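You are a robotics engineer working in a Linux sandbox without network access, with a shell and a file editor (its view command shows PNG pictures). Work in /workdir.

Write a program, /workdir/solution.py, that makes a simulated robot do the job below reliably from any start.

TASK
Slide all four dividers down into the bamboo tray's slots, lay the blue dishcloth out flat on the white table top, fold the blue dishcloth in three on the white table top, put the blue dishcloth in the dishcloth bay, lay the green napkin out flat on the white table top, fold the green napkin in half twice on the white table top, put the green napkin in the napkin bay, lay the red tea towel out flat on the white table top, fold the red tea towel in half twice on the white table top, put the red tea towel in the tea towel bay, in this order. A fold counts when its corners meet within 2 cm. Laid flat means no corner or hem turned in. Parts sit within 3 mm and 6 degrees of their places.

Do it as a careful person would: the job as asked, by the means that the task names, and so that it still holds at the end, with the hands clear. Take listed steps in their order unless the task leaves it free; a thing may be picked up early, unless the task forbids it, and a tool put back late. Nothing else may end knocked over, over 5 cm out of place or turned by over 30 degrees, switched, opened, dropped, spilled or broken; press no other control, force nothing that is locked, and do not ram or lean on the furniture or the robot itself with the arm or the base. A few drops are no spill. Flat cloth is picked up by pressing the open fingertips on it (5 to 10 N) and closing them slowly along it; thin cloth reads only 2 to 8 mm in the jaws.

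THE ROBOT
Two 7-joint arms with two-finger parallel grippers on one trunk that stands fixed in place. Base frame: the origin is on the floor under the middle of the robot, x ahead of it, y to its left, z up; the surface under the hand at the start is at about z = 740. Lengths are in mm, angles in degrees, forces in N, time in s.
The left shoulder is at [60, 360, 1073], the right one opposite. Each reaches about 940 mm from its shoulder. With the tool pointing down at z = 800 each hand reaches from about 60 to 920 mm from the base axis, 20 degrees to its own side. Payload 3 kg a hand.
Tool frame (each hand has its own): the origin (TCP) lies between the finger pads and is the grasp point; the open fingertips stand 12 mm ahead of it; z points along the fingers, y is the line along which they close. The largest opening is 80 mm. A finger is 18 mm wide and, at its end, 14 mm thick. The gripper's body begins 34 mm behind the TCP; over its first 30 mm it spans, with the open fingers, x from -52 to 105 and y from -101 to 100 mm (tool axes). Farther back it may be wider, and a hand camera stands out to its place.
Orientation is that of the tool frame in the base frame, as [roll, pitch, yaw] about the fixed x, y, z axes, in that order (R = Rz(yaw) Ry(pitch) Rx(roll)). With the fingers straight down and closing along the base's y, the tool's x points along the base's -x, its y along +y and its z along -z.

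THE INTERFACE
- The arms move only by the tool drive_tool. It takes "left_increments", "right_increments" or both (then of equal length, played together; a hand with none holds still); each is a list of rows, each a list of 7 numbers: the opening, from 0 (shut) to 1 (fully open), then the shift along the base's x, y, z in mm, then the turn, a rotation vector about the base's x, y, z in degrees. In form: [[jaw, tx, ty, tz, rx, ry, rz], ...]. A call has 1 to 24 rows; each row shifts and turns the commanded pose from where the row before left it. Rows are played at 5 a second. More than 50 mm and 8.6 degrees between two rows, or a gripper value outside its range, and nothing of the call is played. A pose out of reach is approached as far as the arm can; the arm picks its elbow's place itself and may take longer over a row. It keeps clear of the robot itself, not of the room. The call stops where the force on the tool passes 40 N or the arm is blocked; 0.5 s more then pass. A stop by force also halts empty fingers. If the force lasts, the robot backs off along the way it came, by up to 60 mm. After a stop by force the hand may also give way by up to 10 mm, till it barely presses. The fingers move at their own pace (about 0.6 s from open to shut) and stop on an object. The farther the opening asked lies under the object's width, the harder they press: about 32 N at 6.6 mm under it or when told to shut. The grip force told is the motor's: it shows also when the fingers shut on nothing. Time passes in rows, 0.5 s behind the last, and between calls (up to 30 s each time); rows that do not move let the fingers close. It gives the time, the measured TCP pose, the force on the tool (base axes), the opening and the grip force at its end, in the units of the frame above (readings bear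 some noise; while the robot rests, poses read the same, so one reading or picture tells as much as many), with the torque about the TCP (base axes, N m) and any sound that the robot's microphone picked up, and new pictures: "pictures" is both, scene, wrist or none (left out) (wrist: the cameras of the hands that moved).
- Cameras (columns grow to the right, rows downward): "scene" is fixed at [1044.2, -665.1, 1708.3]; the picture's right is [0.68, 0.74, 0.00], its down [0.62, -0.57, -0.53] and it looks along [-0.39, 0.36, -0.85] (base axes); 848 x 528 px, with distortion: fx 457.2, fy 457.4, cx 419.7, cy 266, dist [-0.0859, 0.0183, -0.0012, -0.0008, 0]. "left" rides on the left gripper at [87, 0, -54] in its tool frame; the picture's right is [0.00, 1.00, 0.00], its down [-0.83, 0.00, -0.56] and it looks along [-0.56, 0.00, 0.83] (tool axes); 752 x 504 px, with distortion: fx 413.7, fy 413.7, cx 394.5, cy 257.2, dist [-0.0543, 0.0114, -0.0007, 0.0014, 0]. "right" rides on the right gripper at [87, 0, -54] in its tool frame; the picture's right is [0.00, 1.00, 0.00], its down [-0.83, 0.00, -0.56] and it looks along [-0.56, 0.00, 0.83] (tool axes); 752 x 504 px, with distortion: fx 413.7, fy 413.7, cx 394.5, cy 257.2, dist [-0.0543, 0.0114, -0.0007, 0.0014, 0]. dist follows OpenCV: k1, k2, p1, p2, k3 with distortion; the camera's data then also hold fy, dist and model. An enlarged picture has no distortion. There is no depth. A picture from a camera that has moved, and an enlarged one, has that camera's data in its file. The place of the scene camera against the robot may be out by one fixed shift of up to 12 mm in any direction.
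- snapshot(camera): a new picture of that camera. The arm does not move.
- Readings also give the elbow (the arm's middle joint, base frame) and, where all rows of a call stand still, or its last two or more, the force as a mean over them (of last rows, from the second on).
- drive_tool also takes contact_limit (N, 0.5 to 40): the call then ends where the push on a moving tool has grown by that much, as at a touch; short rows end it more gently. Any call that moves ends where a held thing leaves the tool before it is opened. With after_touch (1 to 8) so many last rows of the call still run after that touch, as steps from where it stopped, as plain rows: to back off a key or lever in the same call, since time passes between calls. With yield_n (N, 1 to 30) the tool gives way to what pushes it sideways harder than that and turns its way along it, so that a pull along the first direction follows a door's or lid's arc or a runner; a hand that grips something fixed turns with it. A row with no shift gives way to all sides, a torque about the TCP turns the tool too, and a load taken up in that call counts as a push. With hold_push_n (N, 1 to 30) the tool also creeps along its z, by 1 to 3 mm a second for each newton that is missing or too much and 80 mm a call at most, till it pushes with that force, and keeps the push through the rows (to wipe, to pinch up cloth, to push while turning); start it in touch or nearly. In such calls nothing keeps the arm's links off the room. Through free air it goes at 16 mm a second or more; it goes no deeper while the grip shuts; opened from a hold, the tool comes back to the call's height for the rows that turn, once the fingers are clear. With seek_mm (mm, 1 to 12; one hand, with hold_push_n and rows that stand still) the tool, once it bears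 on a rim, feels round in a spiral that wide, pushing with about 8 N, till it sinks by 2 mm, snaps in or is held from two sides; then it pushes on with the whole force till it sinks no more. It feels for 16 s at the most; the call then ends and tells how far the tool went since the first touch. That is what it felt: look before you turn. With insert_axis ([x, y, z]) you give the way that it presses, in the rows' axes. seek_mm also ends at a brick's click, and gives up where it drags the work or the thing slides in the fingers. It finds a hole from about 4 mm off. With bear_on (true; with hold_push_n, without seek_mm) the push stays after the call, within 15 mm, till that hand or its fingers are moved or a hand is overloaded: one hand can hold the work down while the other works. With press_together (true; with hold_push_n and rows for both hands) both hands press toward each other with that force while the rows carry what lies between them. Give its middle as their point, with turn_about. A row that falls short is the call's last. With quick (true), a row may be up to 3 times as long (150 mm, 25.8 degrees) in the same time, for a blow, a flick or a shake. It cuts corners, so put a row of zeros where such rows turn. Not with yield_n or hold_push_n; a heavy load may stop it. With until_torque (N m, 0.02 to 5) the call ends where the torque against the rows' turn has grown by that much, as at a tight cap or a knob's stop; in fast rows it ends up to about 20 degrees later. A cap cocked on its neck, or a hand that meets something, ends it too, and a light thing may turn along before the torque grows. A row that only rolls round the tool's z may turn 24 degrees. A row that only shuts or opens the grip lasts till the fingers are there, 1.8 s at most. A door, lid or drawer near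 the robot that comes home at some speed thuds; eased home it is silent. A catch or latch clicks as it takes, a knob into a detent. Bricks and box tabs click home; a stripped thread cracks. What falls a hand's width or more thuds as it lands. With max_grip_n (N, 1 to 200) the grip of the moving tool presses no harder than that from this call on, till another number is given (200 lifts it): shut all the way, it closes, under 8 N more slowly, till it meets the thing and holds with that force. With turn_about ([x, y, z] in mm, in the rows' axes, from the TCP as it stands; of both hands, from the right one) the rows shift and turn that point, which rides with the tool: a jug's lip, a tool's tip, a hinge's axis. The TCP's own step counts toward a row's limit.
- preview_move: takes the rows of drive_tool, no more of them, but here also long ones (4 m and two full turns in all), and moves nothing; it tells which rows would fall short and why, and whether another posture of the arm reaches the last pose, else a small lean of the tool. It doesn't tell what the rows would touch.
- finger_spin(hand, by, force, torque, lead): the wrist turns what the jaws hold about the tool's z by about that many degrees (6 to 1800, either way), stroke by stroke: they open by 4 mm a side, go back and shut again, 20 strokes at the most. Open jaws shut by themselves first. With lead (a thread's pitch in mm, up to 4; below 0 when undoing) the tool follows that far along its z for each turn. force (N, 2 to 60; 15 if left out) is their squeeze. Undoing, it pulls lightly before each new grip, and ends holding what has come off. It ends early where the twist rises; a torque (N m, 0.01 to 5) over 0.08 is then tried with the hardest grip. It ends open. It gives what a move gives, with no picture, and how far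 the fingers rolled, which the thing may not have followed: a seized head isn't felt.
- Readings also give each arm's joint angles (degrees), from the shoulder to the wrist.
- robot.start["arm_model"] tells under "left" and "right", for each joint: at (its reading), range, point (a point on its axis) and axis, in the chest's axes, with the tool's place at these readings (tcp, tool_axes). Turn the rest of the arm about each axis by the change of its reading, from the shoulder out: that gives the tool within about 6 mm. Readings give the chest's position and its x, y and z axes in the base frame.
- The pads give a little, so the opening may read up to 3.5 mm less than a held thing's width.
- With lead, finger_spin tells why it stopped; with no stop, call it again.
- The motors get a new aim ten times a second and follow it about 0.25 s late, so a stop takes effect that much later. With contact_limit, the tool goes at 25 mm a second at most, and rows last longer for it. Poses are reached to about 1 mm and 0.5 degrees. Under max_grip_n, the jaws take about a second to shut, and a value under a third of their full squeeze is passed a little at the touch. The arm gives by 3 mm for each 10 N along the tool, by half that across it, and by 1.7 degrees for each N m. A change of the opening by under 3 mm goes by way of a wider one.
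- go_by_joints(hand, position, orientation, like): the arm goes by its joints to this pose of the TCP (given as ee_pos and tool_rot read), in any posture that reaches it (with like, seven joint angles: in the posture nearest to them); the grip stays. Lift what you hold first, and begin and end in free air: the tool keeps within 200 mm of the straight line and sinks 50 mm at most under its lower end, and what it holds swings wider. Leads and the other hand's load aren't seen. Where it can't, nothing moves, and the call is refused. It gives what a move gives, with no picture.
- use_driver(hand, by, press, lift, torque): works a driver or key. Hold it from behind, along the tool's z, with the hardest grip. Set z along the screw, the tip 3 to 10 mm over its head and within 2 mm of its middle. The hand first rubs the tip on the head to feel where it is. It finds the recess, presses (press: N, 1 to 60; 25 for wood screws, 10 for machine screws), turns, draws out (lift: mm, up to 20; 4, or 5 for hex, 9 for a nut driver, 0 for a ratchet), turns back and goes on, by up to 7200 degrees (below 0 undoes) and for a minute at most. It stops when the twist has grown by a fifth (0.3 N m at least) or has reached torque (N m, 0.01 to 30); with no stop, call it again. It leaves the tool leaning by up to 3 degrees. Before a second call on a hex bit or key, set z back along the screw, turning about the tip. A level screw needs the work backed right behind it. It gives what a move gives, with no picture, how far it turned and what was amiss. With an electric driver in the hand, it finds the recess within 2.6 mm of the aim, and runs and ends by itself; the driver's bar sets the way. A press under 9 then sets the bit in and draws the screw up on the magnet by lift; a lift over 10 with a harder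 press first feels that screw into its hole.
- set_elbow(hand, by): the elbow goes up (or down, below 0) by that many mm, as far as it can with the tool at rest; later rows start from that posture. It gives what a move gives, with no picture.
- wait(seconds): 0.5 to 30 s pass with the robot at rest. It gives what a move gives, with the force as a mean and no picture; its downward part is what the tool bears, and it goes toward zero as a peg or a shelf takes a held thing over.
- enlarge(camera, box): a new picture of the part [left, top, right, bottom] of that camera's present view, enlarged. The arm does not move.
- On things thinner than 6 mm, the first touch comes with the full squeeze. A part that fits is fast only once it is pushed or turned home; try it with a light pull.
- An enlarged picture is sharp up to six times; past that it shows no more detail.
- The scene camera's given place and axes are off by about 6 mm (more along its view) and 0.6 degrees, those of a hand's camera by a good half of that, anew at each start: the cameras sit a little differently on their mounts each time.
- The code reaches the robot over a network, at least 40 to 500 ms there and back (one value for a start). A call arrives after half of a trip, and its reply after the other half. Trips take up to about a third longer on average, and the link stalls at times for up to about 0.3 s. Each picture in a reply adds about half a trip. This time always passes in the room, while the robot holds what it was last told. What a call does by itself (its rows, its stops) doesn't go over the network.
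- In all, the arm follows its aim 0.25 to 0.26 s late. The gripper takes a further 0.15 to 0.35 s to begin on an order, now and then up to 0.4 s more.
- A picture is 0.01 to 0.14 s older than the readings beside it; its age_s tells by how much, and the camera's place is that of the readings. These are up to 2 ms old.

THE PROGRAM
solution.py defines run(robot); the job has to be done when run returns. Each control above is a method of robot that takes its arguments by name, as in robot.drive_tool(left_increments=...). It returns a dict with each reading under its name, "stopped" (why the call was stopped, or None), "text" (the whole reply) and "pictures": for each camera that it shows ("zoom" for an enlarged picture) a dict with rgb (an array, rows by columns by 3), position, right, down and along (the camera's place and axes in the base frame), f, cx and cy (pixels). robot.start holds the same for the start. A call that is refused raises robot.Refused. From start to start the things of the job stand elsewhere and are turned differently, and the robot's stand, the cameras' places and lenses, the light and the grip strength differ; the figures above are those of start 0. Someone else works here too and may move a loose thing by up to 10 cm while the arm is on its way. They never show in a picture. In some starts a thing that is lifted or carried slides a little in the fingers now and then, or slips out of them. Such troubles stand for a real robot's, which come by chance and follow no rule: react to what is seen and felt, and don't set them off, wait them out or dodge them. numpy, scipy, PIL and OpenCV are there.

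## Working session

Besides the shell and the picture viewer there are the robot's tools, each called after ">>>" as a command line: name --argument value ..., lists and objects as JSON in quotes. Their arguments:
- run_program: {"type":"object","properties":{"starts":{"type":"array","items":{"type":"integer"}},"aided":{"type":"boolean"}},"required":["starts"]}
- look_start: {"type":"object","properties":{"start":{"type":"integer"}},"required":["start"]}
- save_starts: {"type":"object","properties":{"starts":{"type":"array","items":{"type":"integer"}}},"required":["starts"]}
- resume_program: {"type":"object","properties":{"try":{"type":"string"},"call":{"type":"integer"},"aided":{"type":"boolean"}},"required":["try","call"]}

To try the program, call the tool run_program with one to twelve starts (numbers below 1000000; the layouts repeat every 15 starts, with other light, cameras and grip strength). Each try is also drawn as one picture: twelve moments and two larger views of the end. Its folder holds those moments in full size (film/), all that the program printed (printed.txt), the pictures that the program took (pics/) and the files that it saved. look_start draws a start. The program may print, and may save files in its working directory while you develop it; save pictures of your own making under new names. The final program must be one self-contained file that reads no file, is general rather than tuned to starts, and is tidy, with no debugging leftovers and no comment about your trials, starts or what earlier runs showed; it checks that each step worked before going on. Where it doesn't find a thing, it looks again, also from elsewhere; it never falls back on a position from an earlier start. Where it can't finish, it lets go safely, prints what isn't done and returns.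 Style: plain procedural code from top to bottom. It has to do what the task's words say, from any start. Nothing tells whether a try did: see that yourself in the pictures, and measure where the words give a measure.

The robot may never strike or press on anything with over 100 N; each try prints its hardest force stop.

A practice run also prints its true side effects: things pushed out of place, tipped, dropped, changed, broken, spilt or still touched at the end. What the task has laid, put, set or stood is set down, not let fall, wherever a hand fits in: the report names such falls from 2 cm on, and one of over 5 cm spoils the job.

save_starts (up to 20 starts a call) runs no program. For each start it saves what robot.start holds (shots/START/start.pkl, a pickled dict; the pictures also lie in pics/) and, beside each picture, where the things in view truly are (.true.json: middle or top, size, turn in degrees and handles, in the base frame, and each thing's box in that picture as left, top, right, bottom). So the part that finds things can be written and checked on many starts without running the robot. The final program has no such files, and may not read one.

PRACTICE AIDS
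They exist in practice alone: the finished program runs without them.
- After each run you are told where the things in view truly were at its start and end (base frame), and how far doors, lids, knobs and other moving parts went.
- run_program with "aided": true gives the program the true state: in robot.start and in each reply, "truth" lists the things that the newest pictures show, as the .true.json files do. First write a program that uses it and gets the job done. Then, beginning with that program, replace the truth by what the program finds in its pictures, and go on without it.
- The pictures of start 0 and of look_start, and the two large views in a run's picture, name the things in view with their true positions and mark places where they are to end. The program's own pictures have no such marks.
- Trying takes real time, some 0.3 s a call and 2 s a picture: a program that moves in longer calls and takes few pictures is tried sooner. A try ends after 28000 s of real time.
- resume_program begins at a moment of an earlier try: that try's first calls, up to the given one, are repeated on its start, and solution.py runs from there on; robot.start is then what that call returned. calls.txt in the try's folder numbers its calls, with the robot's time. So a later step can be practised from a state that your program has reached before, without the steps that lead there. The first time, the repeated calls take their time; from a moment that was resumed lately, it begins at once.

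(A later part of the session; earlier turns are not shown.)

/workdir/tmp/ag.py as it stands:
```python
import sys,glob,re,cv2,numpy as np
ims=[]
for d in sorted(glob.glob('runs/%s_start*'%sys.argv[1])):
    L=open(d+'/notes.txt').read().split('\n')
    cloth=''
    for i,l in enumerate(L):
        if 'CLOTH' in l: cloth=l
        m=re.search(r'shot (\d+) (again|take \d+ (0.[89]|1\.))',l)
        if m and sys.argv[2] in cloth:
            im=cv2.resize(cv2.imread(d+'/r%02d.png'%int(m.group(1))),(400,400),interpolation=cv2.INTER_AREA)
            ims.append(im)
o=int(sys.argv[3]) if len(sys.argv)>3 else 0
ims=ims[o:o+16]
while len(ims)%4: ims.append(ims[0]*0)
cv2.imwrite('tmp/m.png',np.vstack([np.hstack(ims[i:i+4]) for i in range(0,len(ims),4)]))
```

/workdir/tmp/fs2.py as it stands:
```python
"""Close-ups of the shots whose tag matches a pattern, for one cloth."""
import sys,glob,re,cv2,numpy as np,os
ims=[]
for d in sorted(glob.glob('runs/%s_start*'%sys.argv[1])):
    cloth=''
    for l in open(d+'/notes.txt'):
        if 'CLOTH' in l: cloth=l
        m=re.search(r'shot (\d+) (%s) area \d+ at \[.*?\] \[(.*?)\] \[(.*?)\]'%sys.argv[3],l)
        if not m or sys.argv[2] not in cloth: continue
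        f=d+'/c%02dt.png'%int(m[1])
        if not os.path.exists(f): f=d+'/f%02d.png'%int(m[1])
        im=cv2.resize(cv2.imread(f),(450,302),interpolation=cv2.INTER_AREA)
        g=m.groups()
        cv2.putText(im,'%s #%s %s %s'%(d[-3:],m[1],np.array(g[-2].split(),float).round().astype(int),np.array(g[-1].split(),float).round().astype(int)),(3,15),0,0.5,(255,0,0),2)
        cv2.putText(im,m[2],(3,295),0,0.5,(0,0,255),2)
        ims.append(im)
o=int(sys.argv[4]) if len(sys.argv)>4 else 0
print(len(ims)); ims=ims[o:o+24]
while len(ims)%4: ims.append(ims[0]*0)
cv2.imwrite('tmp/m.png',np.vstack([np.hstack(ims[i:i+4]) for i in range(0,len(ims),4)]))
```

```bash
cd /workdir && sed -n '345,353p' runs/041_start206/calls.log | cut -c1-520; echo; sed -n '590,597p' runs/041_start206/calls.log | cut -c1-520; echo;  sed -n '497,503p' runs/041_start211/calls.log | cut -c1-520; echo; sed -n '361,365p' runs/041_start212/calls.log | cut -c1-520; cat src/a_motion.py
```

```text
345 real 1356 sim 778.4 drive_tool rows 3 {'hold_push_n': 8} | l [607.0, 89.4, 754.8] [179.8, 8.3, 135.9] f [-0.18, -0.5, 7.93] w 4.0 j [21, 39, 5, 117, -1, 16, -19] || stops so far: 2, the hardest at 40 N
346 real 1364 sim 782.0 drive_tool rows 15 {'quick': True} | r [668.7, 28.6, 766.7] [179.9, 22.1, -44.3] f [-0.2, -0.6, 0.2] w 80.0 j [12, 62, 23, 72, 0, 56, -111] || stops so far: 2, the hardest at 40 N
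347 real 1367 sim 783.3 drive_tool rows 4 {} | l [600.7, 92.6, 783.0] [-180.0, 21.4, 135.7] f [0.0, 0.3, -0.8] w 3.6 j [11, 36, 14, 126, 1, -1, -24] || stops so far: 2, the hardest at 40 N
348 real 1376 sim 788.0 drive_tool rows 12 {} | r [667.4, 27.8, 777.9] [179.9, 22.1, -44.3] f [0.06, 0.12, 0.02] w 3.4 j [12, 60, 23, 73, 1, 57, -111] || stops so far: 2, the hardest at 40 N
349 real 1387 sim 791.2 drive_tool rows 13 {} | l [580.7, 95.3, 880.8] [179.8, 13.2, 89.8] f [0.1, 0.9, 0.4] w 3.6 j [-8, 24, 33, 124, -1, 30, -67] | r [580.5, 5.5, 881.5] [-179.9, 13.0, -89.7] f [0.2, 1.0, -0.1] w 3.4 j [18, 28, 16, 114, 6, 33, -63] || stops so far: 2, the hardest at 40 N
350 real 1398 sim 794.8 drive_tool rows 9 {} | l [346.9, 94.4, 768.1] [-180.0, 13.2, 90.1] f [0.4, -0.2, -1.6] w 3.6 j [-24, 36, 44, 149, -87, 11, 11] | r [342.2, 5.5, 768.2] [-179.9, 13.2, -90.2] f [0.0, 0.2, 0.7] w 3.4 j [30, 26, 21, 148, 12, -2, -54] || stops so far: 2, the hardest at 40 N
351 real 1415 sim 798.5 drive_tool rows 21 {} | l [553.2, 92.0, 762.1] [-179.3, 12.8, 84.6] f [0.5, 0.6, -1.0] w 0.1 j [-30, 55, 51, 121, -58, 32, -36] | r [534.5, 10.9, 758.2] [175.3, 12.4, -93.1] f [-6.5, -1.2, 3.8] w 2.4 j [22, 40, 15, 116, 9, 22, -63] || stops so far: 3, the hardest at 50 N / stopped in row 16 (right hand): the force on the tool passed its limit at 50 N (the readings are from after the stop); the commande
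352 real 1420 sim 799.7 drive_tool rows 2 {} | r [535.1, 11.7, 826.0] [176.3, 12.4, -93.6] f [0.6, 0.9, -0.2] w 2.6 j [21, 30, 16, 119, 9, 27, -60] || stops so far: 3, the hardest at 50 N
353 real 1430 sim 803.6 drive_tool rows 17 {} | l [418.7, 471.7, 1051.0] [-179.8, 0.2, 179.8] f [0.2, -0.2, 0.0] w 0.1 j [-142, 46, 130, 149, -36, 69, 12] | r [689.7, 11.4, 825.6] [176.3, 12.4, -93.6] f [-0.3, 0.6, -1.2] w 2.6 j [19, 49, 12, 84, 5, 45, -64] || stops so far: 3, the hardest at 50 N

590 real 2621 sim 1367.9 drive_tool rows 15 {'quick': True} | r [669.1, 24.9, 765.0] [-179.8, 21.7, -44.2] f [0.3, -0.8, -1.0] w 80.1 j [20, 60, 12, 73, 12, 56, -117] || stops so far: 5, the hardest at 50 N
591 real 2625 sim 1369.3 drive_tool rows 4 {} | l [603.7, 89.0, 784.5] [-179.9, 21.5, 135.6] f [-1.1, -0.5, 0.3] w 2.4 j [6, 37, 16, 125, -22, 0, -6] || stops so far: 5, the hardest at 50 N
592 real 2641 sim 1376.7 drive_tool rows 12 {} | r [669.1, 25.8, 778.5] [-180.0, 22.0, -44.3] f [-0.16, -0.12, 0.03] w 3.1 j [19, 58, 12, 73, 12, 57, -116] || stops so far: 5, the hardest at 50 N
593 real 2651 sim 1379.7 drive_tool rows 12 {} | l [579.5, 94.9, 880.4] [-179.9, 13.2, 90.3] f [0.7, -0.7, -1.3] w 2.3 j [-23, 30, 48, 124, -18, 32, -55] | r [580.2, 6.0, 881.3] [-179.8, 13.3, -89.9] f [-1.2, 0.1, 0.0] w 3.1 j [31, 27, 3, 114, 17, 33, -71] || stops so far: 5, the hardest at 50 N
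594 real 2661 sim 1382.5 drive_tool rows 9 {} | l [344.6, 93.7, 766.2] [179.7, 13.4, 90.0] f [-0.9, 0.0, 0.3] w 2.5 j [8, 24, 27, 159, -4, -8, -53] | r [343.4, 9.4, 766.9] [179.9, 13.4, -90.0] f [-0.1, -1.2, -0.6] w 3.1 j [34, 26, 20, 145, 32, -1, -70] || stops so far: 5, the hardest at 50 N
595 real 2679 sim 1386.3 drive_tool rows 21 {} | l [560.5, 92.8, 762.6] [-178.9, 12.9, 84.3] f [-0.2, -1.2, -1.0] w 2.6 j [-8, 40, 31, 123, -19, 20, -62] | r [541.0, 10.2, 760.2] [176.5, 13.0, -94.7] f [0.7, -0.9, 0.4] w 1.6 j [32, 39, 5, 116, 24, 22, -72] || stops so far: 6, the hardest at 50 N / stopped in row 17 (right hand): the force on the tool passed its limit at 47 N (the readings are from after the stop) (forearm on t ## the left forearm leant on something, up to 10 N
596 real 2683 sim 1387.2 drive_tool rows 2 {} | l [558.7, 91.7, 833.2] [-179.2, 12.8, 84.3] f [0.6, 0.6, -0.1] w 2.6 j [-14, 31, 38, 126, -14, 27, -64] | r [539.2, 11.7, 829.3] [176.7, 12.9, -94.5] f [0.2, -0.1, 0.5] w 1.6 j [33, 29, 4, 118, 22, 28, -68] || stops so far: 6, the hardest at 50 N
597 real 2684 sim 1387.9 drive_tool rows 5 {} | l [558.6, 91.5, 833.3] [-179.2, 12.8, 84.3] f [-0.6, 0.0, 0.7] w 2.6 j [-14, 31, 38, 126, -14, 27, -64] | r [539.3, 11.8, 829.6] [176.8, 12.9, -94.5] f [-0.2, -0.2, 0.4] w 1.6 j [33, 29, 4, 118, 22, 28, -68] || stops so far: 7, the hardest at 50 N / stopped in row 1 (left hand): the arm was blocked (hand on the other arm); the commanded pose is now the measured one

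497 real 2136 sim 1310.3 drive_tool rows 4 {} | l [609.3, -6.7, 782.9] [179.8, 21.4, 134.4] f [0.3, 0.0, -0.7] w 2.6 j [10, 44, 19, 112, -40, 8, 16] || stops so far: 2, the hardest at 40 N
498 real 2160 sim 1321.2 drive_tool rows 12 {} | r [673.4, -73.1, 778.3] [-179.8, 22.2, -45.6] f [-0.15, 0.11, -0.12] w 2.9 j [10, 52, 14, 86, 12, 53, -123] || stops so far: 2, the hardest at 40 N
499 real 2172 sim 1324.8 drive_tool rows 13 {} | l [580.6, -6.1, 881.9] [-179.8, 13.2, 90.1] f [-0.5, -0.7, -0.8] w 2.6 j [-15, 41, 51, 112, -32, 37, -38] | r [579.6, -93.7, 881.0] [-180.0, 13.3, -89.8] f [-0.3, 0.1, -0.9] w 2.9 j [18, 20, 8, 124, 18, 32, -80] || stops so far: 2, the hardest at 40 N
500 real 2184 sim 1328.0 drive_tool rows 9 {} | l [346.0, -5.8, 768.7] [-179.9, 13.2, 89.8] f [-0.3, -0.6, -0.5] w 2.6 j [14, 30, 25, 143, -49, 2, -6] | r [346.0, -94.5, 767.3] [180.0, 13.3, -90.1] f [-0.6, 0.2, 0.6] w 2.9 j [9, 24, 37, 155, 48, -6, -96] || stops so far: 2, the hardest at 40 N
501 real 2201 sim 1332.0 drive_tool rows 21 {} | l [524.4, -6.8, 765.3] [-179.7, 13.0, 84.8] f [0.3, -0.1, -0.5] w 2.6 j [-8, 49, 41, 118, -44, 25, -33] | r [495.0, -91.6, 757.6] [174.6, 12.5, -95.5] f [-9.2, 0.6, 1.1] w 2.1 j [22, 30, 10, 133, 30, 17, -84] || stops so far: 3, the hardest at 49 N / stopped in row 15 (right hand): the force on the tool passed its limit at 49 N (the readings are from after the stop); the commande
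502 real 2207 sim 1333.3 drive_tool rows 2 {} | l [523.3, -7.1, 836.9] [-179.8, 13.0, 84.7] f [0.2, -0.4, -0.4] w 2.6 j [-15, 41, 50, 121, -38, 30, -37] | r [497.3, -93.5, 827.3] [175.9, 12.9, -95.4] f [0.7, 0.8, 0.2] w 2.1 j [23, 19, 8, 136, 27, 23, -80] || stops so far: 3, the hardest at 49 N
503 real 2214 sim 1335.7 drive_tool rows 7 {} | l [720.7, -8.1, 838.2] [-179.9, 13.0, 84.7] f [0.0, -0.5, -1.1] w 2.6 j [-4, 63, 45, 75, -34, 52, -54] | r [695.5, -92.2, 825.6] [175.9, 12.8, -95.3] f [0.8, 0.5, -0.2] w 2.1 j [20, 42, 1, 94, 19, 43, -78] || stops so far: 3, the hardest at 49 N

361 real 1216 sim 807.6 drive_tool rows 14 {} | l [581.3, -4.5, 881.2] [-179.6, 12.9, 90.4] f [0.2, 0.2, -0.7] w 2.9 j [8, 30, 26, 114, -2, 33, -57] | r [580.8, -93.9, 882.1] [180.0, 13.1, -89.7] f [-0.1, -1.0, -0.2] w 2.8 j [10, 21, 16, 124, 12, 31, -76] || stops so far: 4, the hardest at 40 N
362 real 1227 sim 810.8 drive_tool rows 9 {} | l [346.6, -6.6, 765.0] [-179.8, 13.1, 90.1] f [0.1, 0.1, -0.6] w 2.9 j [27, 27, 21, 147, -3, -2, -43] | r [344.0, -93.4, 766.7] [-179.9, 13.1, -90.2] f [0.4, 0.6, 0.1] w 2.8 j [11, 24, 37, 155, 53, -6, -99] || stops so far: 4, the hardest at 40 N
363 real 1230 sim 811.9 drive_tool rows 21 {} | l [369.2, -5.4, 766.0] [-179.9, 13.0, 88.6] f [-0.6, -0.2, 0.2] w 2.9 j [24, 28, 21, 144, -4, 1, -45] | r [364.8, -94.6, 765.6] [179.7, 13.1, -91.1] f [0.1, -0.2, -0.3] w 2.8 j [14, 24, 31, 152, 50, -3, -98] || stops so far: 5, the hardest at 40 N / stopped in row 3 (left hand): the arm was blocked (arm near the other arm); the commanded pose is now the measured one
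364 real 1235 sim 813.6 drive_tool rows 2 {} | l [370.0, -5.3, 837.1] [-179.9, 13.0, 88.7] f [0.3, 0.1, 0.7] w 2.9 j [11, 16, 35, 147, 1, 10, -48] | r [364.7, -91.1, 835.9] [179.8, 13.1, -91.1] f [-0.8, 0.2, -0.3] w 2.8 j [22, 6, 23, 157, 41, 10, -85] || stops so far: 5, the hardest at 40 N
365 real 1248 sim 817.2 drive_tool rows 11 {} | l [694.1, -5.8, 836.6] [-179.9, 13.0, 88.6] f [-0.2, -0.1, 0.7] w 2.9 j [1, 53, 34, 86, -21, 44, -54] | r [688.6, -94.1, 834.9] [179.8, 13.1, -91.1] f [0.5, -0.4, 0.6] w 3.1 j [17, 39, 5, 100, 15, 38, -80] || stops so far: 5, the hardest at 40 N
import itertools
import math

import cv2
import numpy as np
from scipy import ndimage, optimize
from scipy.spatial.transform import Rotation

# Lengths are in mm, angles in degrees, forces in N; places are in the robot's base frame.
HANDS = ("left", "right")
DOWN = np.diag([-1.0, 1.0, -1.0])
UP = np.array([0.0, 0.0, 1.0])
SHOULDER = {"left": np.array([60.0, 360.0, 1073.0]), "right": np.array([60.0, -360.0, 1073.0])}
CAMERA_IN_TOOL = np.array([87.0, 0.0, -54.0])
CAMERA_PITCH = 34.3
FINGERTIP = 12.0
TABLE = 740.0
TIME_LIMIT = 2300.0

state = {}


# ---------------------------------------------------------------- geometry

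def unit(v):
    return np.asarray(v, float) / max(np.linalg.norm(v), 1e-9)


def heading(angle):
    return np.array([math.cos(math.radians(angle)), math.sin(math.radians(angle)), 0.0])


def bearing(v):
    return math.degrees(math.atan2(v[1], v[0]))


def wrap(angle, period=360.0):
    return (angle + period / 2) % period - period / 2


def turn(axis, angle):
    return Rotation.from_rotvec(unit(axis) * angle, degrees=True).as_matrix()


def at(p, z):
    return np.array([p[0], p[1], z], float)


def tool(yaw, lean=0.0, toward=0.0):
    """Fingers down, turned by yaw, their tips then swung by lean toward the given bearing."""
    return turn(heading(toward - 90), lean) @ turn(UP, yaw) @ DOWN


def reach_margin(hand, p, R):
    """How much farther the arm could stretch at this tool pose."""
    flange = np.asarray(p) - 207 * R[:, 2] - SHOULDER[hand]
    along = flange @ R[:, 2]
    return 700 - math.hypot(along, np.linalg.norm(flange - along * R[:, 2]) - 88)


# ---------------------------------------------------------------- motion

def position(hand):
    return np.array(state["reply"][hand + "_ee_pos"], float)


def orientation(hand):
    return Rotation.from_euler("xyz", state["reply"][hand + "_tool_rot"], degrees=True).as_matrix()


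def opening(hand):
    return state["reply"][hand + "_grip_width"]


def aim(hand):
    return state["aim"][hand]


def time_left():
    return state["reply"]["time"] < TIME_LIMIT


def take_reply(reply):
    """Keep the newest readings, and hold the tracked aim of each hand close to where it really is."""
    state["reply"] = reply
    for hand in HANDS:
        p, R, jaw = aim(hand)
        miss = position(hand) - p
        twist = Rotation.from_matrix(orientation(hand) @ R.T).as_rotvec()
        gain = 1.0 if np.linalg.norm(miss) > 2.5 or np.linalg.norm(twist) > 0.02 else 0.3
        state["aim"][hand] = (p + gain * miss, Rotation.from_rotvec(gain * twist).as_matrix() @ R, jaw)
    return reply


def way(hand, p=None, R=None, jaw=None, speed=240.0, rows=1):
    """A waypoint of one hand; what is left out stays as it is. jaw is the opening in mm."""
    return {hand: (p, R, jaw), "speed": speed, "rows": rows}


def both(*ways):
    """Waypoints of different hands, to be reached together."""
    joined = {key: value for w in ways for key, value in w.items()}
    return {**joined, "speed": min(w["speed"] for w in ways), "rows": max(w["rows"] for w in ways)}


def yaw_and_swing(hand, R):
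    """An orientation as a turn about the vertical, within the wrist's range, followed by a swing of the fingers."""
    quaternion = Rotation.from_matrix(R @ DOWN).as_quat()
    middle = 40.0 if hand == "right" else -40.0
    yaw = middle + wrap(2 * bearing(quaternion[[3, 2]]) - middle)
    return np.r_[yaw, Rotation.from_matrix(R @ tool(yaw).T).as_rotvec(degrees=True)]


def go(*ways, pictures=None, tries=3, **options):
    """Drive through the waypoints in as few calls as possible; a plain move that falls short is taken up again."""
    hands = [h for h in HANDS if any(h in w for w in ways)]
    quick = any(w["speed"] > 250 for w in ways)
    now = dict(state["aim"])
    steps = []
    for w in ways:
        legs, count = {}, w["rows"]
        for h in hands:
            goal = [now[h][i] if v is None else v for i, v in enumerate(w.get(h, (None,) * 3))]
            legs[h] = [np.r_[p, yaw_and_swing(h, R), jaw] for p, R, jaw in (now[h], goal)]
            change = legs[h][1] - legs[h][0]
            count = max(count, math.ceil(np.linalg.norm(change[:3]) * 5 / w["speed"] - 1e-6),
                        math.ceil(1.1 * np.linalg.norm(change[3:7]) / (8.0 * max(1.0, w["speed"] / 250))))
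        for k in range(count):
            rows = {}
            for h, (first, last) in legs.items():
                v = first + (last - first) * (k + 1) / count
                R = Rotation.from_rotvec(v[4:7], degrees=True).as_matrix() @ tool(v[3])
                spin = Rotation.from_matrix(R @ now[h][1].T).as_rotvec(degrees=True)
                rows[h] = [float(np.clip(v[7] / 80, 0, 1)), *map(float, v[:3] - now[h][0]), *map(float, spin)]
                now[h] = (v[:3], R, v[7])
            steps.append((rows, dict(now)))
    for first in range(0, len(steps), 24):
        part = steps[first:first + 24]
        arguments = {h + "_increments": [rows[h] for rows, _ in part] for h in hands}
        if pictures and first + 24 >= len(steps):
            arguments["pictures"] = pictures
        state["aim"] = {**state["aim"], **{h: part[-1][1][h] for h in hands}}
        reply = take_reply(state["robot"].drive_tool(**arguments, **options, **({"quick": True} if quick else {})))
        if reply["stopped"]:
            break
        misses = [max(np.linalg.norm(position(h) - aims[h][0]) for h in hands) for _, aims in part]
        if misses[-1] > 15 and tries > 1 and not options:
            note("short", np.round(misses), tries)
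            rest = steps[first + int(np.argmin(misses)):]
            return go(*[both(*[way(h, *aims[h]) for h in hands]) for _, aims in rest], pictures=pictures, tries=tries - 1)
    return reply


def begin(robot):
    state.update(robot=robot, reply=robot.start, aim={}, filled=[], white={}, mount={h: np.zeros(6) for h in HANDS})
    for hand in HANDS:
        shut = robot.start[hand + "_finger_force"] > 5
        state["aim"][hand] = (position(hand), orientation(hand), 0.0 if shut else min(opening(hand), 80.0))


def camera_pose(p, yaw, tilt=0.0):
    """The tool pose that puts a hand's camera at p, looking down; tilt swings its view toward yaw."""
    R = tool(yaw, tilt - CAMERA_PITCH, yaw)
    return np.asarray(p, float) - R @ CAMERA_IN_TOOL, R


def park(hand):
    side = 1 if hand == "left" else -1
    return way(hand, [420, 470 * side, 1050], tool(0), speed=450)


def unwind(hand):
    """Bring an arm whose shoulder has wound itself round, or is about to, back to its plain posture; the hand has to be in free air."""
    _, forward, twist = state["reply"][hand + "_joint angles"][:3]
    if abs(twist) > (60 if forward > -10 else 33):
        note("unwind", hand, state["reply"][hand + "_joint angles"])
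        try:
            take_reply(state["robot"].go_by_joints(hand=hand, position=[630, 340 if hand == "left" else -340, 1010],
                                                   orientation=[180, 0, 180], like=[0, 10, 0, 115, 0, 55, 0]))
        except state["robot"].Refused:
            pass


def viewpoint(hand, target, height, yaw, tilts=(0, 12, 24, 34)):
    """A tool pose in reach from which the camera has the target in view, as steeply as can be."""
    inward = unit(at(SHOULDER[hand] - at(target, 0), 0))
    for shift in range(0, 600, 20):
        for tilt in tilts:
            eye = at(target, TABLE + height) - heading(yaw) * height * math.tan(math.radians(tilt)) * 0.85
            p, R = camera_pose(eye + shift * inward, yaw, tilt)
            if reach_margin(hand, p, R) > 8:
                return p, R
    return p, R
```

```bash
cd /workdir && sed -n '120,220p' dev.py; cat exp14.py; ls runs/040_start196 | tr '\n' ' '; nproc; free -g
```

```text
    st = ns['state']
    for line in open('/workdir/runs/%s/notes.txt' % folder):
        groups = [np.array(g.split(), float) for g in re.findall(r'\[([-0-9. e]+)\]', line)[1:]]
        if ' calibrated ' in line:
            st['tray'] = groups[0]; st['mount']['right'] = groups[1]; st['edge'] = float(line.split()[-1])
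        elif re.match(r'\[\d+\] left \d+ \[', line): st['mount']['left'] = groups[0]

def hooks(ns, to_file=True):
    """note, shot and watch for the development lines of src/."""
    import builtins
    st = ns['state']; f = open('notes.txt', 'w') if to_file else None
    np.set_printoptions(precision=1, suppress=True, linewidth=250, legacy='1.25'); cv2.setNumThreads(1)
    def tidy(a):
        if isinstance(a, (float, np.floating)): return round(float(a), 2)
        if isinstance(a, dict): return {k: tidy(v) for k, v in a.items()}
        if isinstance(a, (list, tuple)): return [tidy(v) for v in a]
        return a
    def note(*a):
        builtins.print('[%s %.0f]' % (getattr(st.get('robot'), 'n', ''), st['reply']['time']), *map(tidy, a), file=f, flush=True)
    plain = ns['view_of']
    def view_of(hand):
        st['view'] = plain(hand); return st['view']
    def shot(tag, outline, corners=(), marks=(), fold=False):
        if outline is None: return note('shot', tag, None)
        st['n'] = st.get('n', 0) + 1; q = ns['quadrangle_of'](outline)
        note('shot', st['n'], tag, 'area', round(ns['area_of'](outline)), 'at', q.mean(0)[:2], ns['side_lengths'](q), np.array(ns['departure'](outline, q)))
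        if 'view' in st:
            cv2.imwrite('%s%02d.png' % ('f' if fold else 'r', st['n']), draw(ns, st['view'], outline, corners, marks, '%s %s' % (st.get('k', ''), tag), 110 if fold and np.ptp(outline, axis=0).max() < 205 else None))
    def watch(tag, half):
        if tag not in st.get('watched', ()): return
        if 'scene' not in st: st['scene'] = st['robot'].snapshot(camera='scene')['pictures']['scene']
        hs = [h for h in ns['HANDS'] if ns['aim'](h)[2] < 5] or ns['HANDS']
        p = np.mean([ns['position'](h) for h in hs], 0); p[2] = (p[2] + 740) / 2
        zoom(ns, p, half); note('watch', tag, st['z'], [ns['opening'](h) for h in hs])
    def close_up(p, half, tag):
        hand = [h for h in ns['HANDS'] if h in st['reply'].get('pictures', {})]
        if 'view' not in st or not st.get('close ups'): return
        hand = min(ns['HANDS'], key=lambda h: np.linalg.norm(ns['position'](h) - st['view']['position']))
        c = ns['project'](st['view'], np.array(p, float)); c = np.clip(c, [half, half * 0.67], [752 - half, 504 - half * 0.67])
        r = st['robot'].enlarge(camera=hand, box=[int(c[0] - half), int(c[1] - half * 0.67), int(c[0] + half), int(c[1] + half * 0.67)])
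        cv2.imwrite('c%02d%s.png' % (st['n'], tag), r['pictures']['zoom']['rgb'][..., ::-1])
    ns.update(close_up=close_up, flaw=lambda p: close_up(p, 70, 'w'))
    ns.update(note=note, print=note, view_of=view_of, shot=shot, watch=watch)

def drop_cloth(ns, name):
    """Practice only: get a cloth out of the way, wherever it is."""
    st, go, way, at = ns['state'], ns['go'], ns['way'], ns['at']
    ns['set_down_cloth']()
    for _ in range(2):
        outline, _ = ns['see_cloth'](name, ns['work_place'](650), 520)
        if outline is None: return
        h = ns['take_heap'](outline, outline.mean(0))
        if h:
            p, R, _ = ns['aim'](h); to = np.array([330., 150 * ns['SIDE'][h], 0])
            go(ns['carry'](h, at(p, 960), R), ns['carry'](h, at(to, 960), R), way(h, at(to, 820)), way(h, jaw=70), way(h, at(to, 1000)))
            return

def picture_at(d, n):
    """The pictures that logged call n returned, found by the order of the calls."""
    calls = [int(l.split()[0]) for l in open(d + '/calls.log') if "'pictures'" in l or ' snapshot ' in l or ' enlarge ' in l]
    numbers = sorted({int(os.path.basename(f)[:3]) for f in glob.glob(d + '/pics/*.png')})[1:]
    k = numbers[max(i for i, c in enumerate(calls) if c <= n)]
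    return [load(f) for f in glob.glob('%s/pics/%03d_*.png' % (d, k))]
import sys, time, os, traceback
sys.path.insert(0, '/workdir')
import dev
dev.load_src(globals()); dev.hooks(globals())
plain_shot = shot
def shot(tag, outline, corners=(), marks=(), fold=False):
    plain_shot(tag, outline, corners, marks, fold)
    if fold and outline is not None:
        if not tag.startswith('crumpled'):
            close_up(middle_of(outline), 0.62 * np.ptp(outline, axis=0).max() + 40, 't')
        if not tag.endswith(('crumpled', 'bay')):
            state['robot'].cap = max(state['robot'].cap, min(state['robot'].now + 70, 1010))
def run(robot):
    robot = dev.Logged(robot); begin(robot)
    k = state['k'] = int(os.getcwd().split('start')[-1])
    blue, green, red = CLOTHS
    order = ([blue, green, red], [green, red], [red, green])[k % 3]
    state['watched'] = ('towed',); state['close ups'] = True
    robot.cap = 900
    try:
        survey(); state['home'] = state['tray'].copy()
        note('DIVIDERS', put_in_dividers()); put_tray_back(); calibrate_left_camera()
        if k % 3: dev.bin_cloth(globals(), blue)
        for n, name in enumerate(order):
            if robot.now > 800: break
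            if n == 0 or name == green and k % 3 == 0: clear_work_area([red] if name == green else [green, red])
            note('CLOTH', name)
            note('RESULT', name, put_away(name))
        robot.cap = 1000
        put_tray_back(); note('UNDONE', left_undone())
    except dev.Cap:
        note('CAPPED')
    except Exception:
        note(traceback.format_exc())
c10t.png c11t.png c18t.png c19t.png c20t.png c21t.png calls.log calls.txt f09.png f10.png f11.png f17.png f18.png f19.png f20.png f21.png film film.png notes.txt pics printed.txt r01.png r02.png r03.png r04.png r05.png r06.png r07.png r08.png r12.png r13.png r14.png r15.png r16.png r22.png r23.png r24.png r25.png r26.png solution.py 2
               total        used        free      shared  buff/cache   available
Mem:               3           0           3           0           0           3
Swap:              0           0           0
```

```bash
cd /workdir && python3 tmp/fs2.py 041 green "flat > (?:folded once|crumpled)"
```

```text
22
```

View /workdir/tmp/m.png

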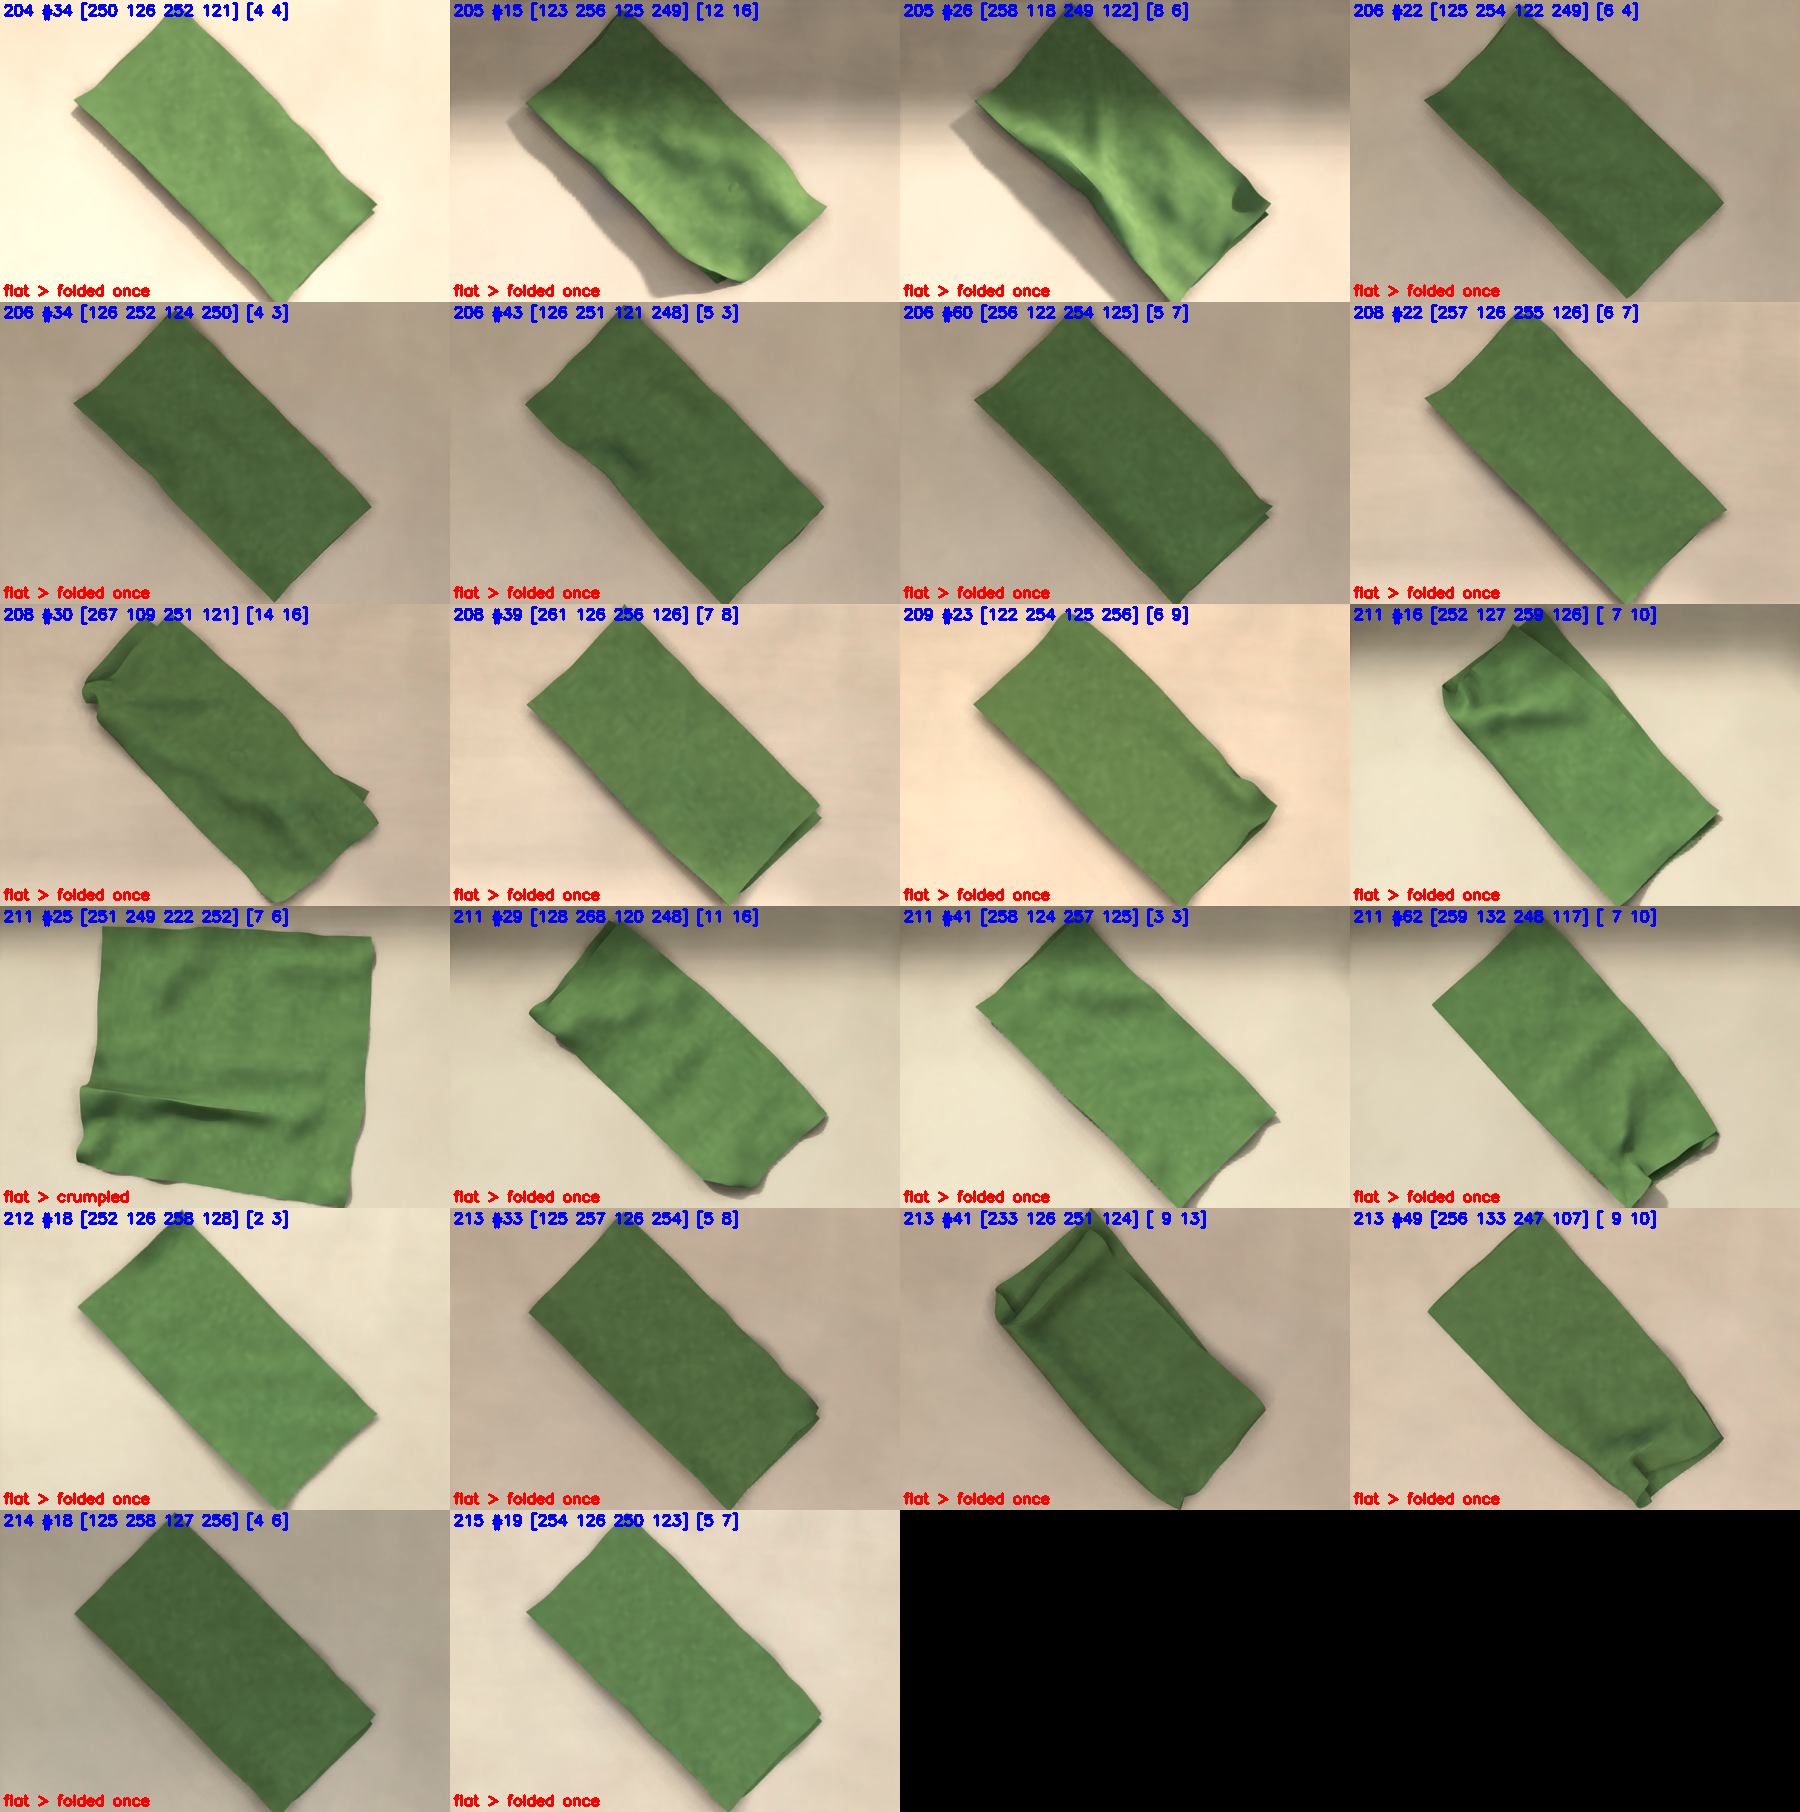

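```bash
cd /workdir && cat > tmp/f1.py <<'E'
import sys,glob,re
for d in sorted(sum([glob.glob('runs/%s_start*'%r) for r in sys.argv[2:]],[])):
    cloth='';buf=[]
    for l in open(d+'/notes.txt'):
        if 'CLOTH' in l: cloth=l
        if sys.argv[1] not in cloth: continue
        if re.search(r'\] (pinch|across|down|NOT|short)',l): buf.append(l.strip()[:150])
        m=re.search(r'shot (\d+) (.*?) area \d+ at \[.*?\] \[(.*?)\] \[(.*?)\]',l)
        if m:
            if m[2].startswith('flat >'):
                print(d[5:8],d[-3:],'#'+m[1],m[2],[round(float(x)) for x in m[3].split()],' prev',prev); [print('       ',b) for b in buf]
            prev=[round(float(x)) for x in m[3].split()]; buf=[]
E
python3 tmp/f1.py green 041; sed -i 's/ims=ims\[o:o+16\]/print(len(ims)); ims=ims[o:o+20]/' tmp/ag.py; sed -i "s/glob.glob('runs\/%s_start\*'%sys.argv\[1\])/glob.glob('runs\/%s*'%sys.argv[1])/" tmp/ag.py; python3 tmp/ag.py 041_start210 green
```

```text
041 204 #34 flat > folded once [250, 126, 252, 121]  prev [237, 239, 253, 251]
        [430 1048] pinch {'left': [42, 753.7, 1.8], 'right': [42, 753.5, 2.0]}
        [431 1048] across [1.8, 2.0] [ 0.9 -0.5  0. ] [ 1.8 -0.4  0. ] [[0.0, -0.2, 0.1], [0.2, -0.4, -1.4]]
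        [433 1056] down [[1.9, [0.9, -0.6, -0.3]], [2.0, [-0.3, 1.2, -0.2]]]
041 205 #15 flat > folded once [123, 256, 125, 249]  prev [252, 239, 249, 248]
        [226 514] pinch {'left': [42, 753.5, 1.9], 'right': [42, 753.5, 1.6]}
        [227 515] across [1.9, 1.6] [-0.  -0.5  0. ] [0.8 0.4 0. ] [[0.1, -0.5, 0.2], [0.5, 0.8, -0.7]]
        [229 522] down [[1.9, [1.0, -0.3, 0.8]], [1.6, [0.0, 0.2, 0.1]]]
041 205 #26 flat > folded once [258, 118, 249, 122]  prev [252, 248, 252, 246]
        [345 820] pinch {'left': [42, 753.5, 2.0], 'right': [42, 753.6, 2.1]}
        [346 821] across [2.0, 2.1] [1.7 1.3 0. ] [0.4 0.8 0. ] [[-0.6, 0.1, -0.4], [-1.2, 0.4, -0.4]]
        [348 828] down [[1.9, [0.5, -0.1, -0.5]], [2.1, [0.4, -0.1, 0.8]]]
041 206 #22 flat > folded once [125, 254, 122, 249]  prev [250, 247, 248, 242]
        [334 752] pinch {'left': [42, 753.7, 2.0], 'right': [42, 753.7, 1.8]}
        [335 753] across [2.0, 1.8] [2.9 1.  0. ] [1.8 3.7 0. ] [[0.0, 0.7, -0.7], [-0.5, -0.9, -0.7]]
        [337 760] down [[2.0, [0.1, 0.4, 0.3]], [1.8, [-0.1, -0.6, 0.5]]]
041 206 #34 flat > folded once [126, 252, 124, 250]  prev [250, 241, 250, 250]
        [474 1095] pinch {'left': [42, 753.5, 2.0], 'right': [42, 753.6, 2.3]}
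        [475 1095] across [2.0, 2.3] [ 0.7 -2.1  0. ] [ 0.5 -2.2  0. ] [[0.1, 0.2, 0.1], [0.8, 0.4, 0.4]]
        [477 1102] down [[2.0, [0.4, -0.2, 0.2]], [2.3, [0.9, 0.0, 0.8]]]
041 206 #43 flat > folded once [126, 251, 121, 248]  prev [248, 246, 248, 238]
        [578 1342] pinch {'left': [42, 753.6, 1.8], 'right': [42, 753.7, 2.0]}
        [579 1343] across [1.8, 2.0] [1.2 2.6 0. ] [-1.  1.  0.] [[0.2, 0.3, -0.6], [0.7, 0.8, 0.4]]
        [581 1350] down [[1.8, [0.4, 0.4, -0.1]], [2.0, [-0.4, -0.1, 1.3]]]
041 206 #60 flat > folded once [256, 122, 254, 125]  prev [254, 252, 249, 253]
        [756 1741] pinch {'left': [42, 753.7, 1.8], 'right': [42, 753.5, 1.7]}
        [757 1741] across [1.8, 1.7] [-0.1 -2.3  0. ] [1.  3.4 0. ] [[0.0, 0.4, -0.6], [-0.3, -0.2, -0.4]]
        [759 1749] down [[1.8, [0.1, 0.0, -0.8]], [2.2, [-0.5, -0.1, 0.3]]]
041 208 #22 flat > folded once [257, 126, 255, 126]  prev [252, 250, 258, 255]
        [338 784] pinch {'left': [42, 753.6, 4.5], 'right': [42, 753.8, 2.3]}
        [339 785] across [2.1, 2.3] [ 1.1 -0.3  0. ] [-0.   0.8  0. ] [[-0.1, 0.5, -0.8], [-0.1, -0.4, 0.7]]
        [341 792] down [[2.3, [0.4, 0.4, 0.6]], [2.3, [-0.1, 0.3, -0.2]]]
041 208 #30 flat > folded once [267, 109, 251, 121]  prev [252, 247, 246, 244]
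        [415 990] pinch {'left': [42, 753.7, 1.8], 'right': [42, 753.5, 5.2]}
        [416 992] across [1.8, 2.2] [ 0.6 -0.5  0. ] [0.4 2.5 0. ] [[0.6, -0.7, -0.3], [-0.1, 0.7, 1.2]]
        [418 998] down [[1.8, [0.5, -0.4, -0.6]], [2.1, [0.3, 1.0, 1.7]]]
041 208 #39 flat > folded once [261, 126, 256, 126]  prev [253, 248, 254, 251]
        [506 1216] pinch {'left': [42, 753.7, 3.7], 'right': [42, 753.6, 2.3]}
        [507 1217] across [2.5, 2.3] [1.4 0.2 0. ] [1.3 0.1 0. ] [[0.0, -0.3, -0.4], [0.2, 0.5, -0.3]]
        [509 1224] down [[2.5, [0.5, 0.0, 1.3]], [2.3, [-0.4, -0.2, 0.5]]]
041 209 #23 flat > folded once [122, 254, 125, 256]  prev [251, 249, 252, 251]
        [472 1168] pinch {'left': [42, 753.5, 1.9], 'right': [42, 753.2, 1.9]}
        [473 1169] across [1.9, 1.9] [ 1.2 -1.1  0. ] [0.3 3.4 0. ] [[-1.2, 0.8, -0.4], [-0.2, 0.6, -1.0]]
        [475 1176] down [[2.1, [-0.2, 0.3, 0.9]], [1.9, [0.2, 0.3, -0.3]]]
041 211 #16 flat > folded once [252, 127, 259, 126]  prev [256, 254, 255, 252]
        [252 626] pinch {'left': [42, 753.5, 1.8], 'right': [42, 753.6, 1.8]}
        [253 627] across [1.7, 1.9] [ 1.7 -0.1  0. ] [-0.5  1.8  0. ] [[0.1, -1.3, -0.1], [0.0, 0.7, -1.1]]
        [255 635] down [[1.7, [-1.9, -1.3, 1.6]], [1.9, [1.4, 1.4, 0.1]]]
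041 211 #25 flat > crumpled [251, 249, 222, 252]  prev [248, 245, 252, 248]
        [338 885] pinch {'left': [42, 753.5, 1.9], 'right': [42, 753.6, 0.0]}
041 211 #29 flat > folded once [128, 268, 120, 248]  prev [256, 254, 257, 252]
        [368 962] pinch {'left': [42, 753.6, 1.9], 'right': [42, 753.5, 1.5]}
        [369 964] across [1.9, 1.5] [ 1.9 -0.5  0. ] [1.3 0.4 0. ] [[0.1, -1.5, -0.1], [-0.3, 1.5, 0.0]]
        [371 971] down [[1.9, [-1.4, -1.1, 0.3]], [1.5, [0.5, 1.1, 0.3]]]
041 211 #40 flat > flat [251, 253, 251, 251]  prev [254, 250, 255, 255]
        [476 1254] pinch {'left': [42, 753.8, 2.2], 'right': [42, 753.7, 0.0]}
041 211 #41 flat > folded once [258, 124, 257, 125]  prev [251, 253, 251, 251]
        [484 1277] pinch {'left': [47, 753.5, 2.0], 'right': [47, 753.7, 2.1]}
        [485 1278] across [2.0, 2.1] [ 1.  -0.8  0. ] [1.4 0.7 0. ] [[1.0, 0.4, -0.7], [-0.4, 0.5, -0.1]]
        [487 1286] down [[2.0, [0.4, -0.1, 0.5]], [2.0, [-0.3, 0.7, 0.9]]]
041 211 #62 flat > folded once [259, 132, 248, 117]  prev [255, 254, 251, 253]
        [675 1866] pinch {'left': [42, 753.7, 2.1], 'right': [42, 753.8, 4.9]}
        [676 1867] across [2.1, 1.9] [-1.  -0.2  0. ] [-0.1  0.8  0. ] [[-0.2, -0.1, -0.7], [0.7, 1.3, -0.3]]
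        [678 1875] down [[2.1, [0.4, 0.3, 0.4]], [2.1, [0.3, -0.5, 0.4]]]
041 212 #18 flat > folded once [252, 126, 258, 128]  prev [255, 252, 252, 253]
        [346 768] pinch {'left': [42, 753.7, 2.7], 'right': [42, 753.5, 2.0]}
        [347 769] across [2.5, 2.0] [-0.5 -0.2  0. ] [-0.7  1.4  0. ] [[0.6, -0.1, -0.9], [-0.2, 0.1, -0.3]]
        [349 776] down [[2.4, [-0.2, 0.0, -0.5]], [2.0, [-0.6, -0.6, -0.2]]]
041 213 #33 flat > folded once [125, 257, 126, 254]  prev [254, 249, 254, 254]
        [466 1104] pinch {'left': [42, 753.8, 1.9], 'right': [42, 753.7, 2.0]}
        [467 1104] across [1.9, 2.0] [0.9 5.2 0. ] [-2.   1.9  0. ] [[-0.4, -0.6, 0.0], [0.5, -0.2, -0.8]]
        [469 1111] down [[2.0, [-0.2, 0.1, 0.1]], [2.0, [-0.3, -0.5, 0.7]]]
041 213 #41 flat > folded once [233, 126, 251, 124]  prev [246, 247, 251, 245]
        [544 1317] pinch {'left': [42, 753.6, 1.6], 'right': [42, 753.9, 4.0]}
        [545 1319] across [1.6, 2.1] [ 3.8 -0.   0. ] [2.4 0.8 0. ] [[0.3, 0.3, 0.6], [-0.2, 0.5, 0.9]]
        [547 1326] down [[1.6, [-0.4, -1.0, -0.2]], [2.1, [-0.2, 0.0, -0.1]]]
041 213 #49 flat > folded once [256, 133, 247, 107]  prev [252, 245, 251, 251]
        [632 1542] pinch {'left': [42, 753.6, 2.2], 'right': [42, 753.6, 2.0]}
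        [633 1543] across [2.2, 2.0] [-2.2 -1.9  0. ] [ 2.7 -0.   0. ] [[-0.4, 0.5, -0.3], [-0.4, 0.6, -0.1]]
        [635 1551] down [[2.1, [0.0, -0.3, 0.4]], [2.0, [0.7, 1.4, 0.5]]]
041 214 #18 flat > folded once [125, 258, 127, 256]  prev [252, 248, 254, 254]
        [297 660] pinch {'left': [42, 753.6, 2.4], 'right': [42, 753.7, 4.1]}
        [298 662] across [2.6, 2.1] [ 0.4 -1.2  0. ] [3.  0.7 0. ] [[0.2, 0.6, 0.1], [0.4, 0.0, 0.5]]
        [300 668] down [[2.6, [0.4, 0.3, 0.4]], [2.1, [0.0, 0.0, 1.2]]]
041 215 #19 flat > folded once [254, 126, 250, 123]  prev [249, 239, 252, 251]
        [291 622] pinch {'left': [42, 753.6, 2.0], 'right': [42, 753.6, 4.1]}
        [292 624] across [2.0, 1.9] [-0. -2.  0.] [0.8 0.4 0. ] [[0.8, -0.3, -0.3], [-0.2, -0.6, 0.6]]
        [294 631] down [[2.0, [0.4, -0.3, -0.1]], [1.9, [0.7, 0.4, 0.8]]]
18
```

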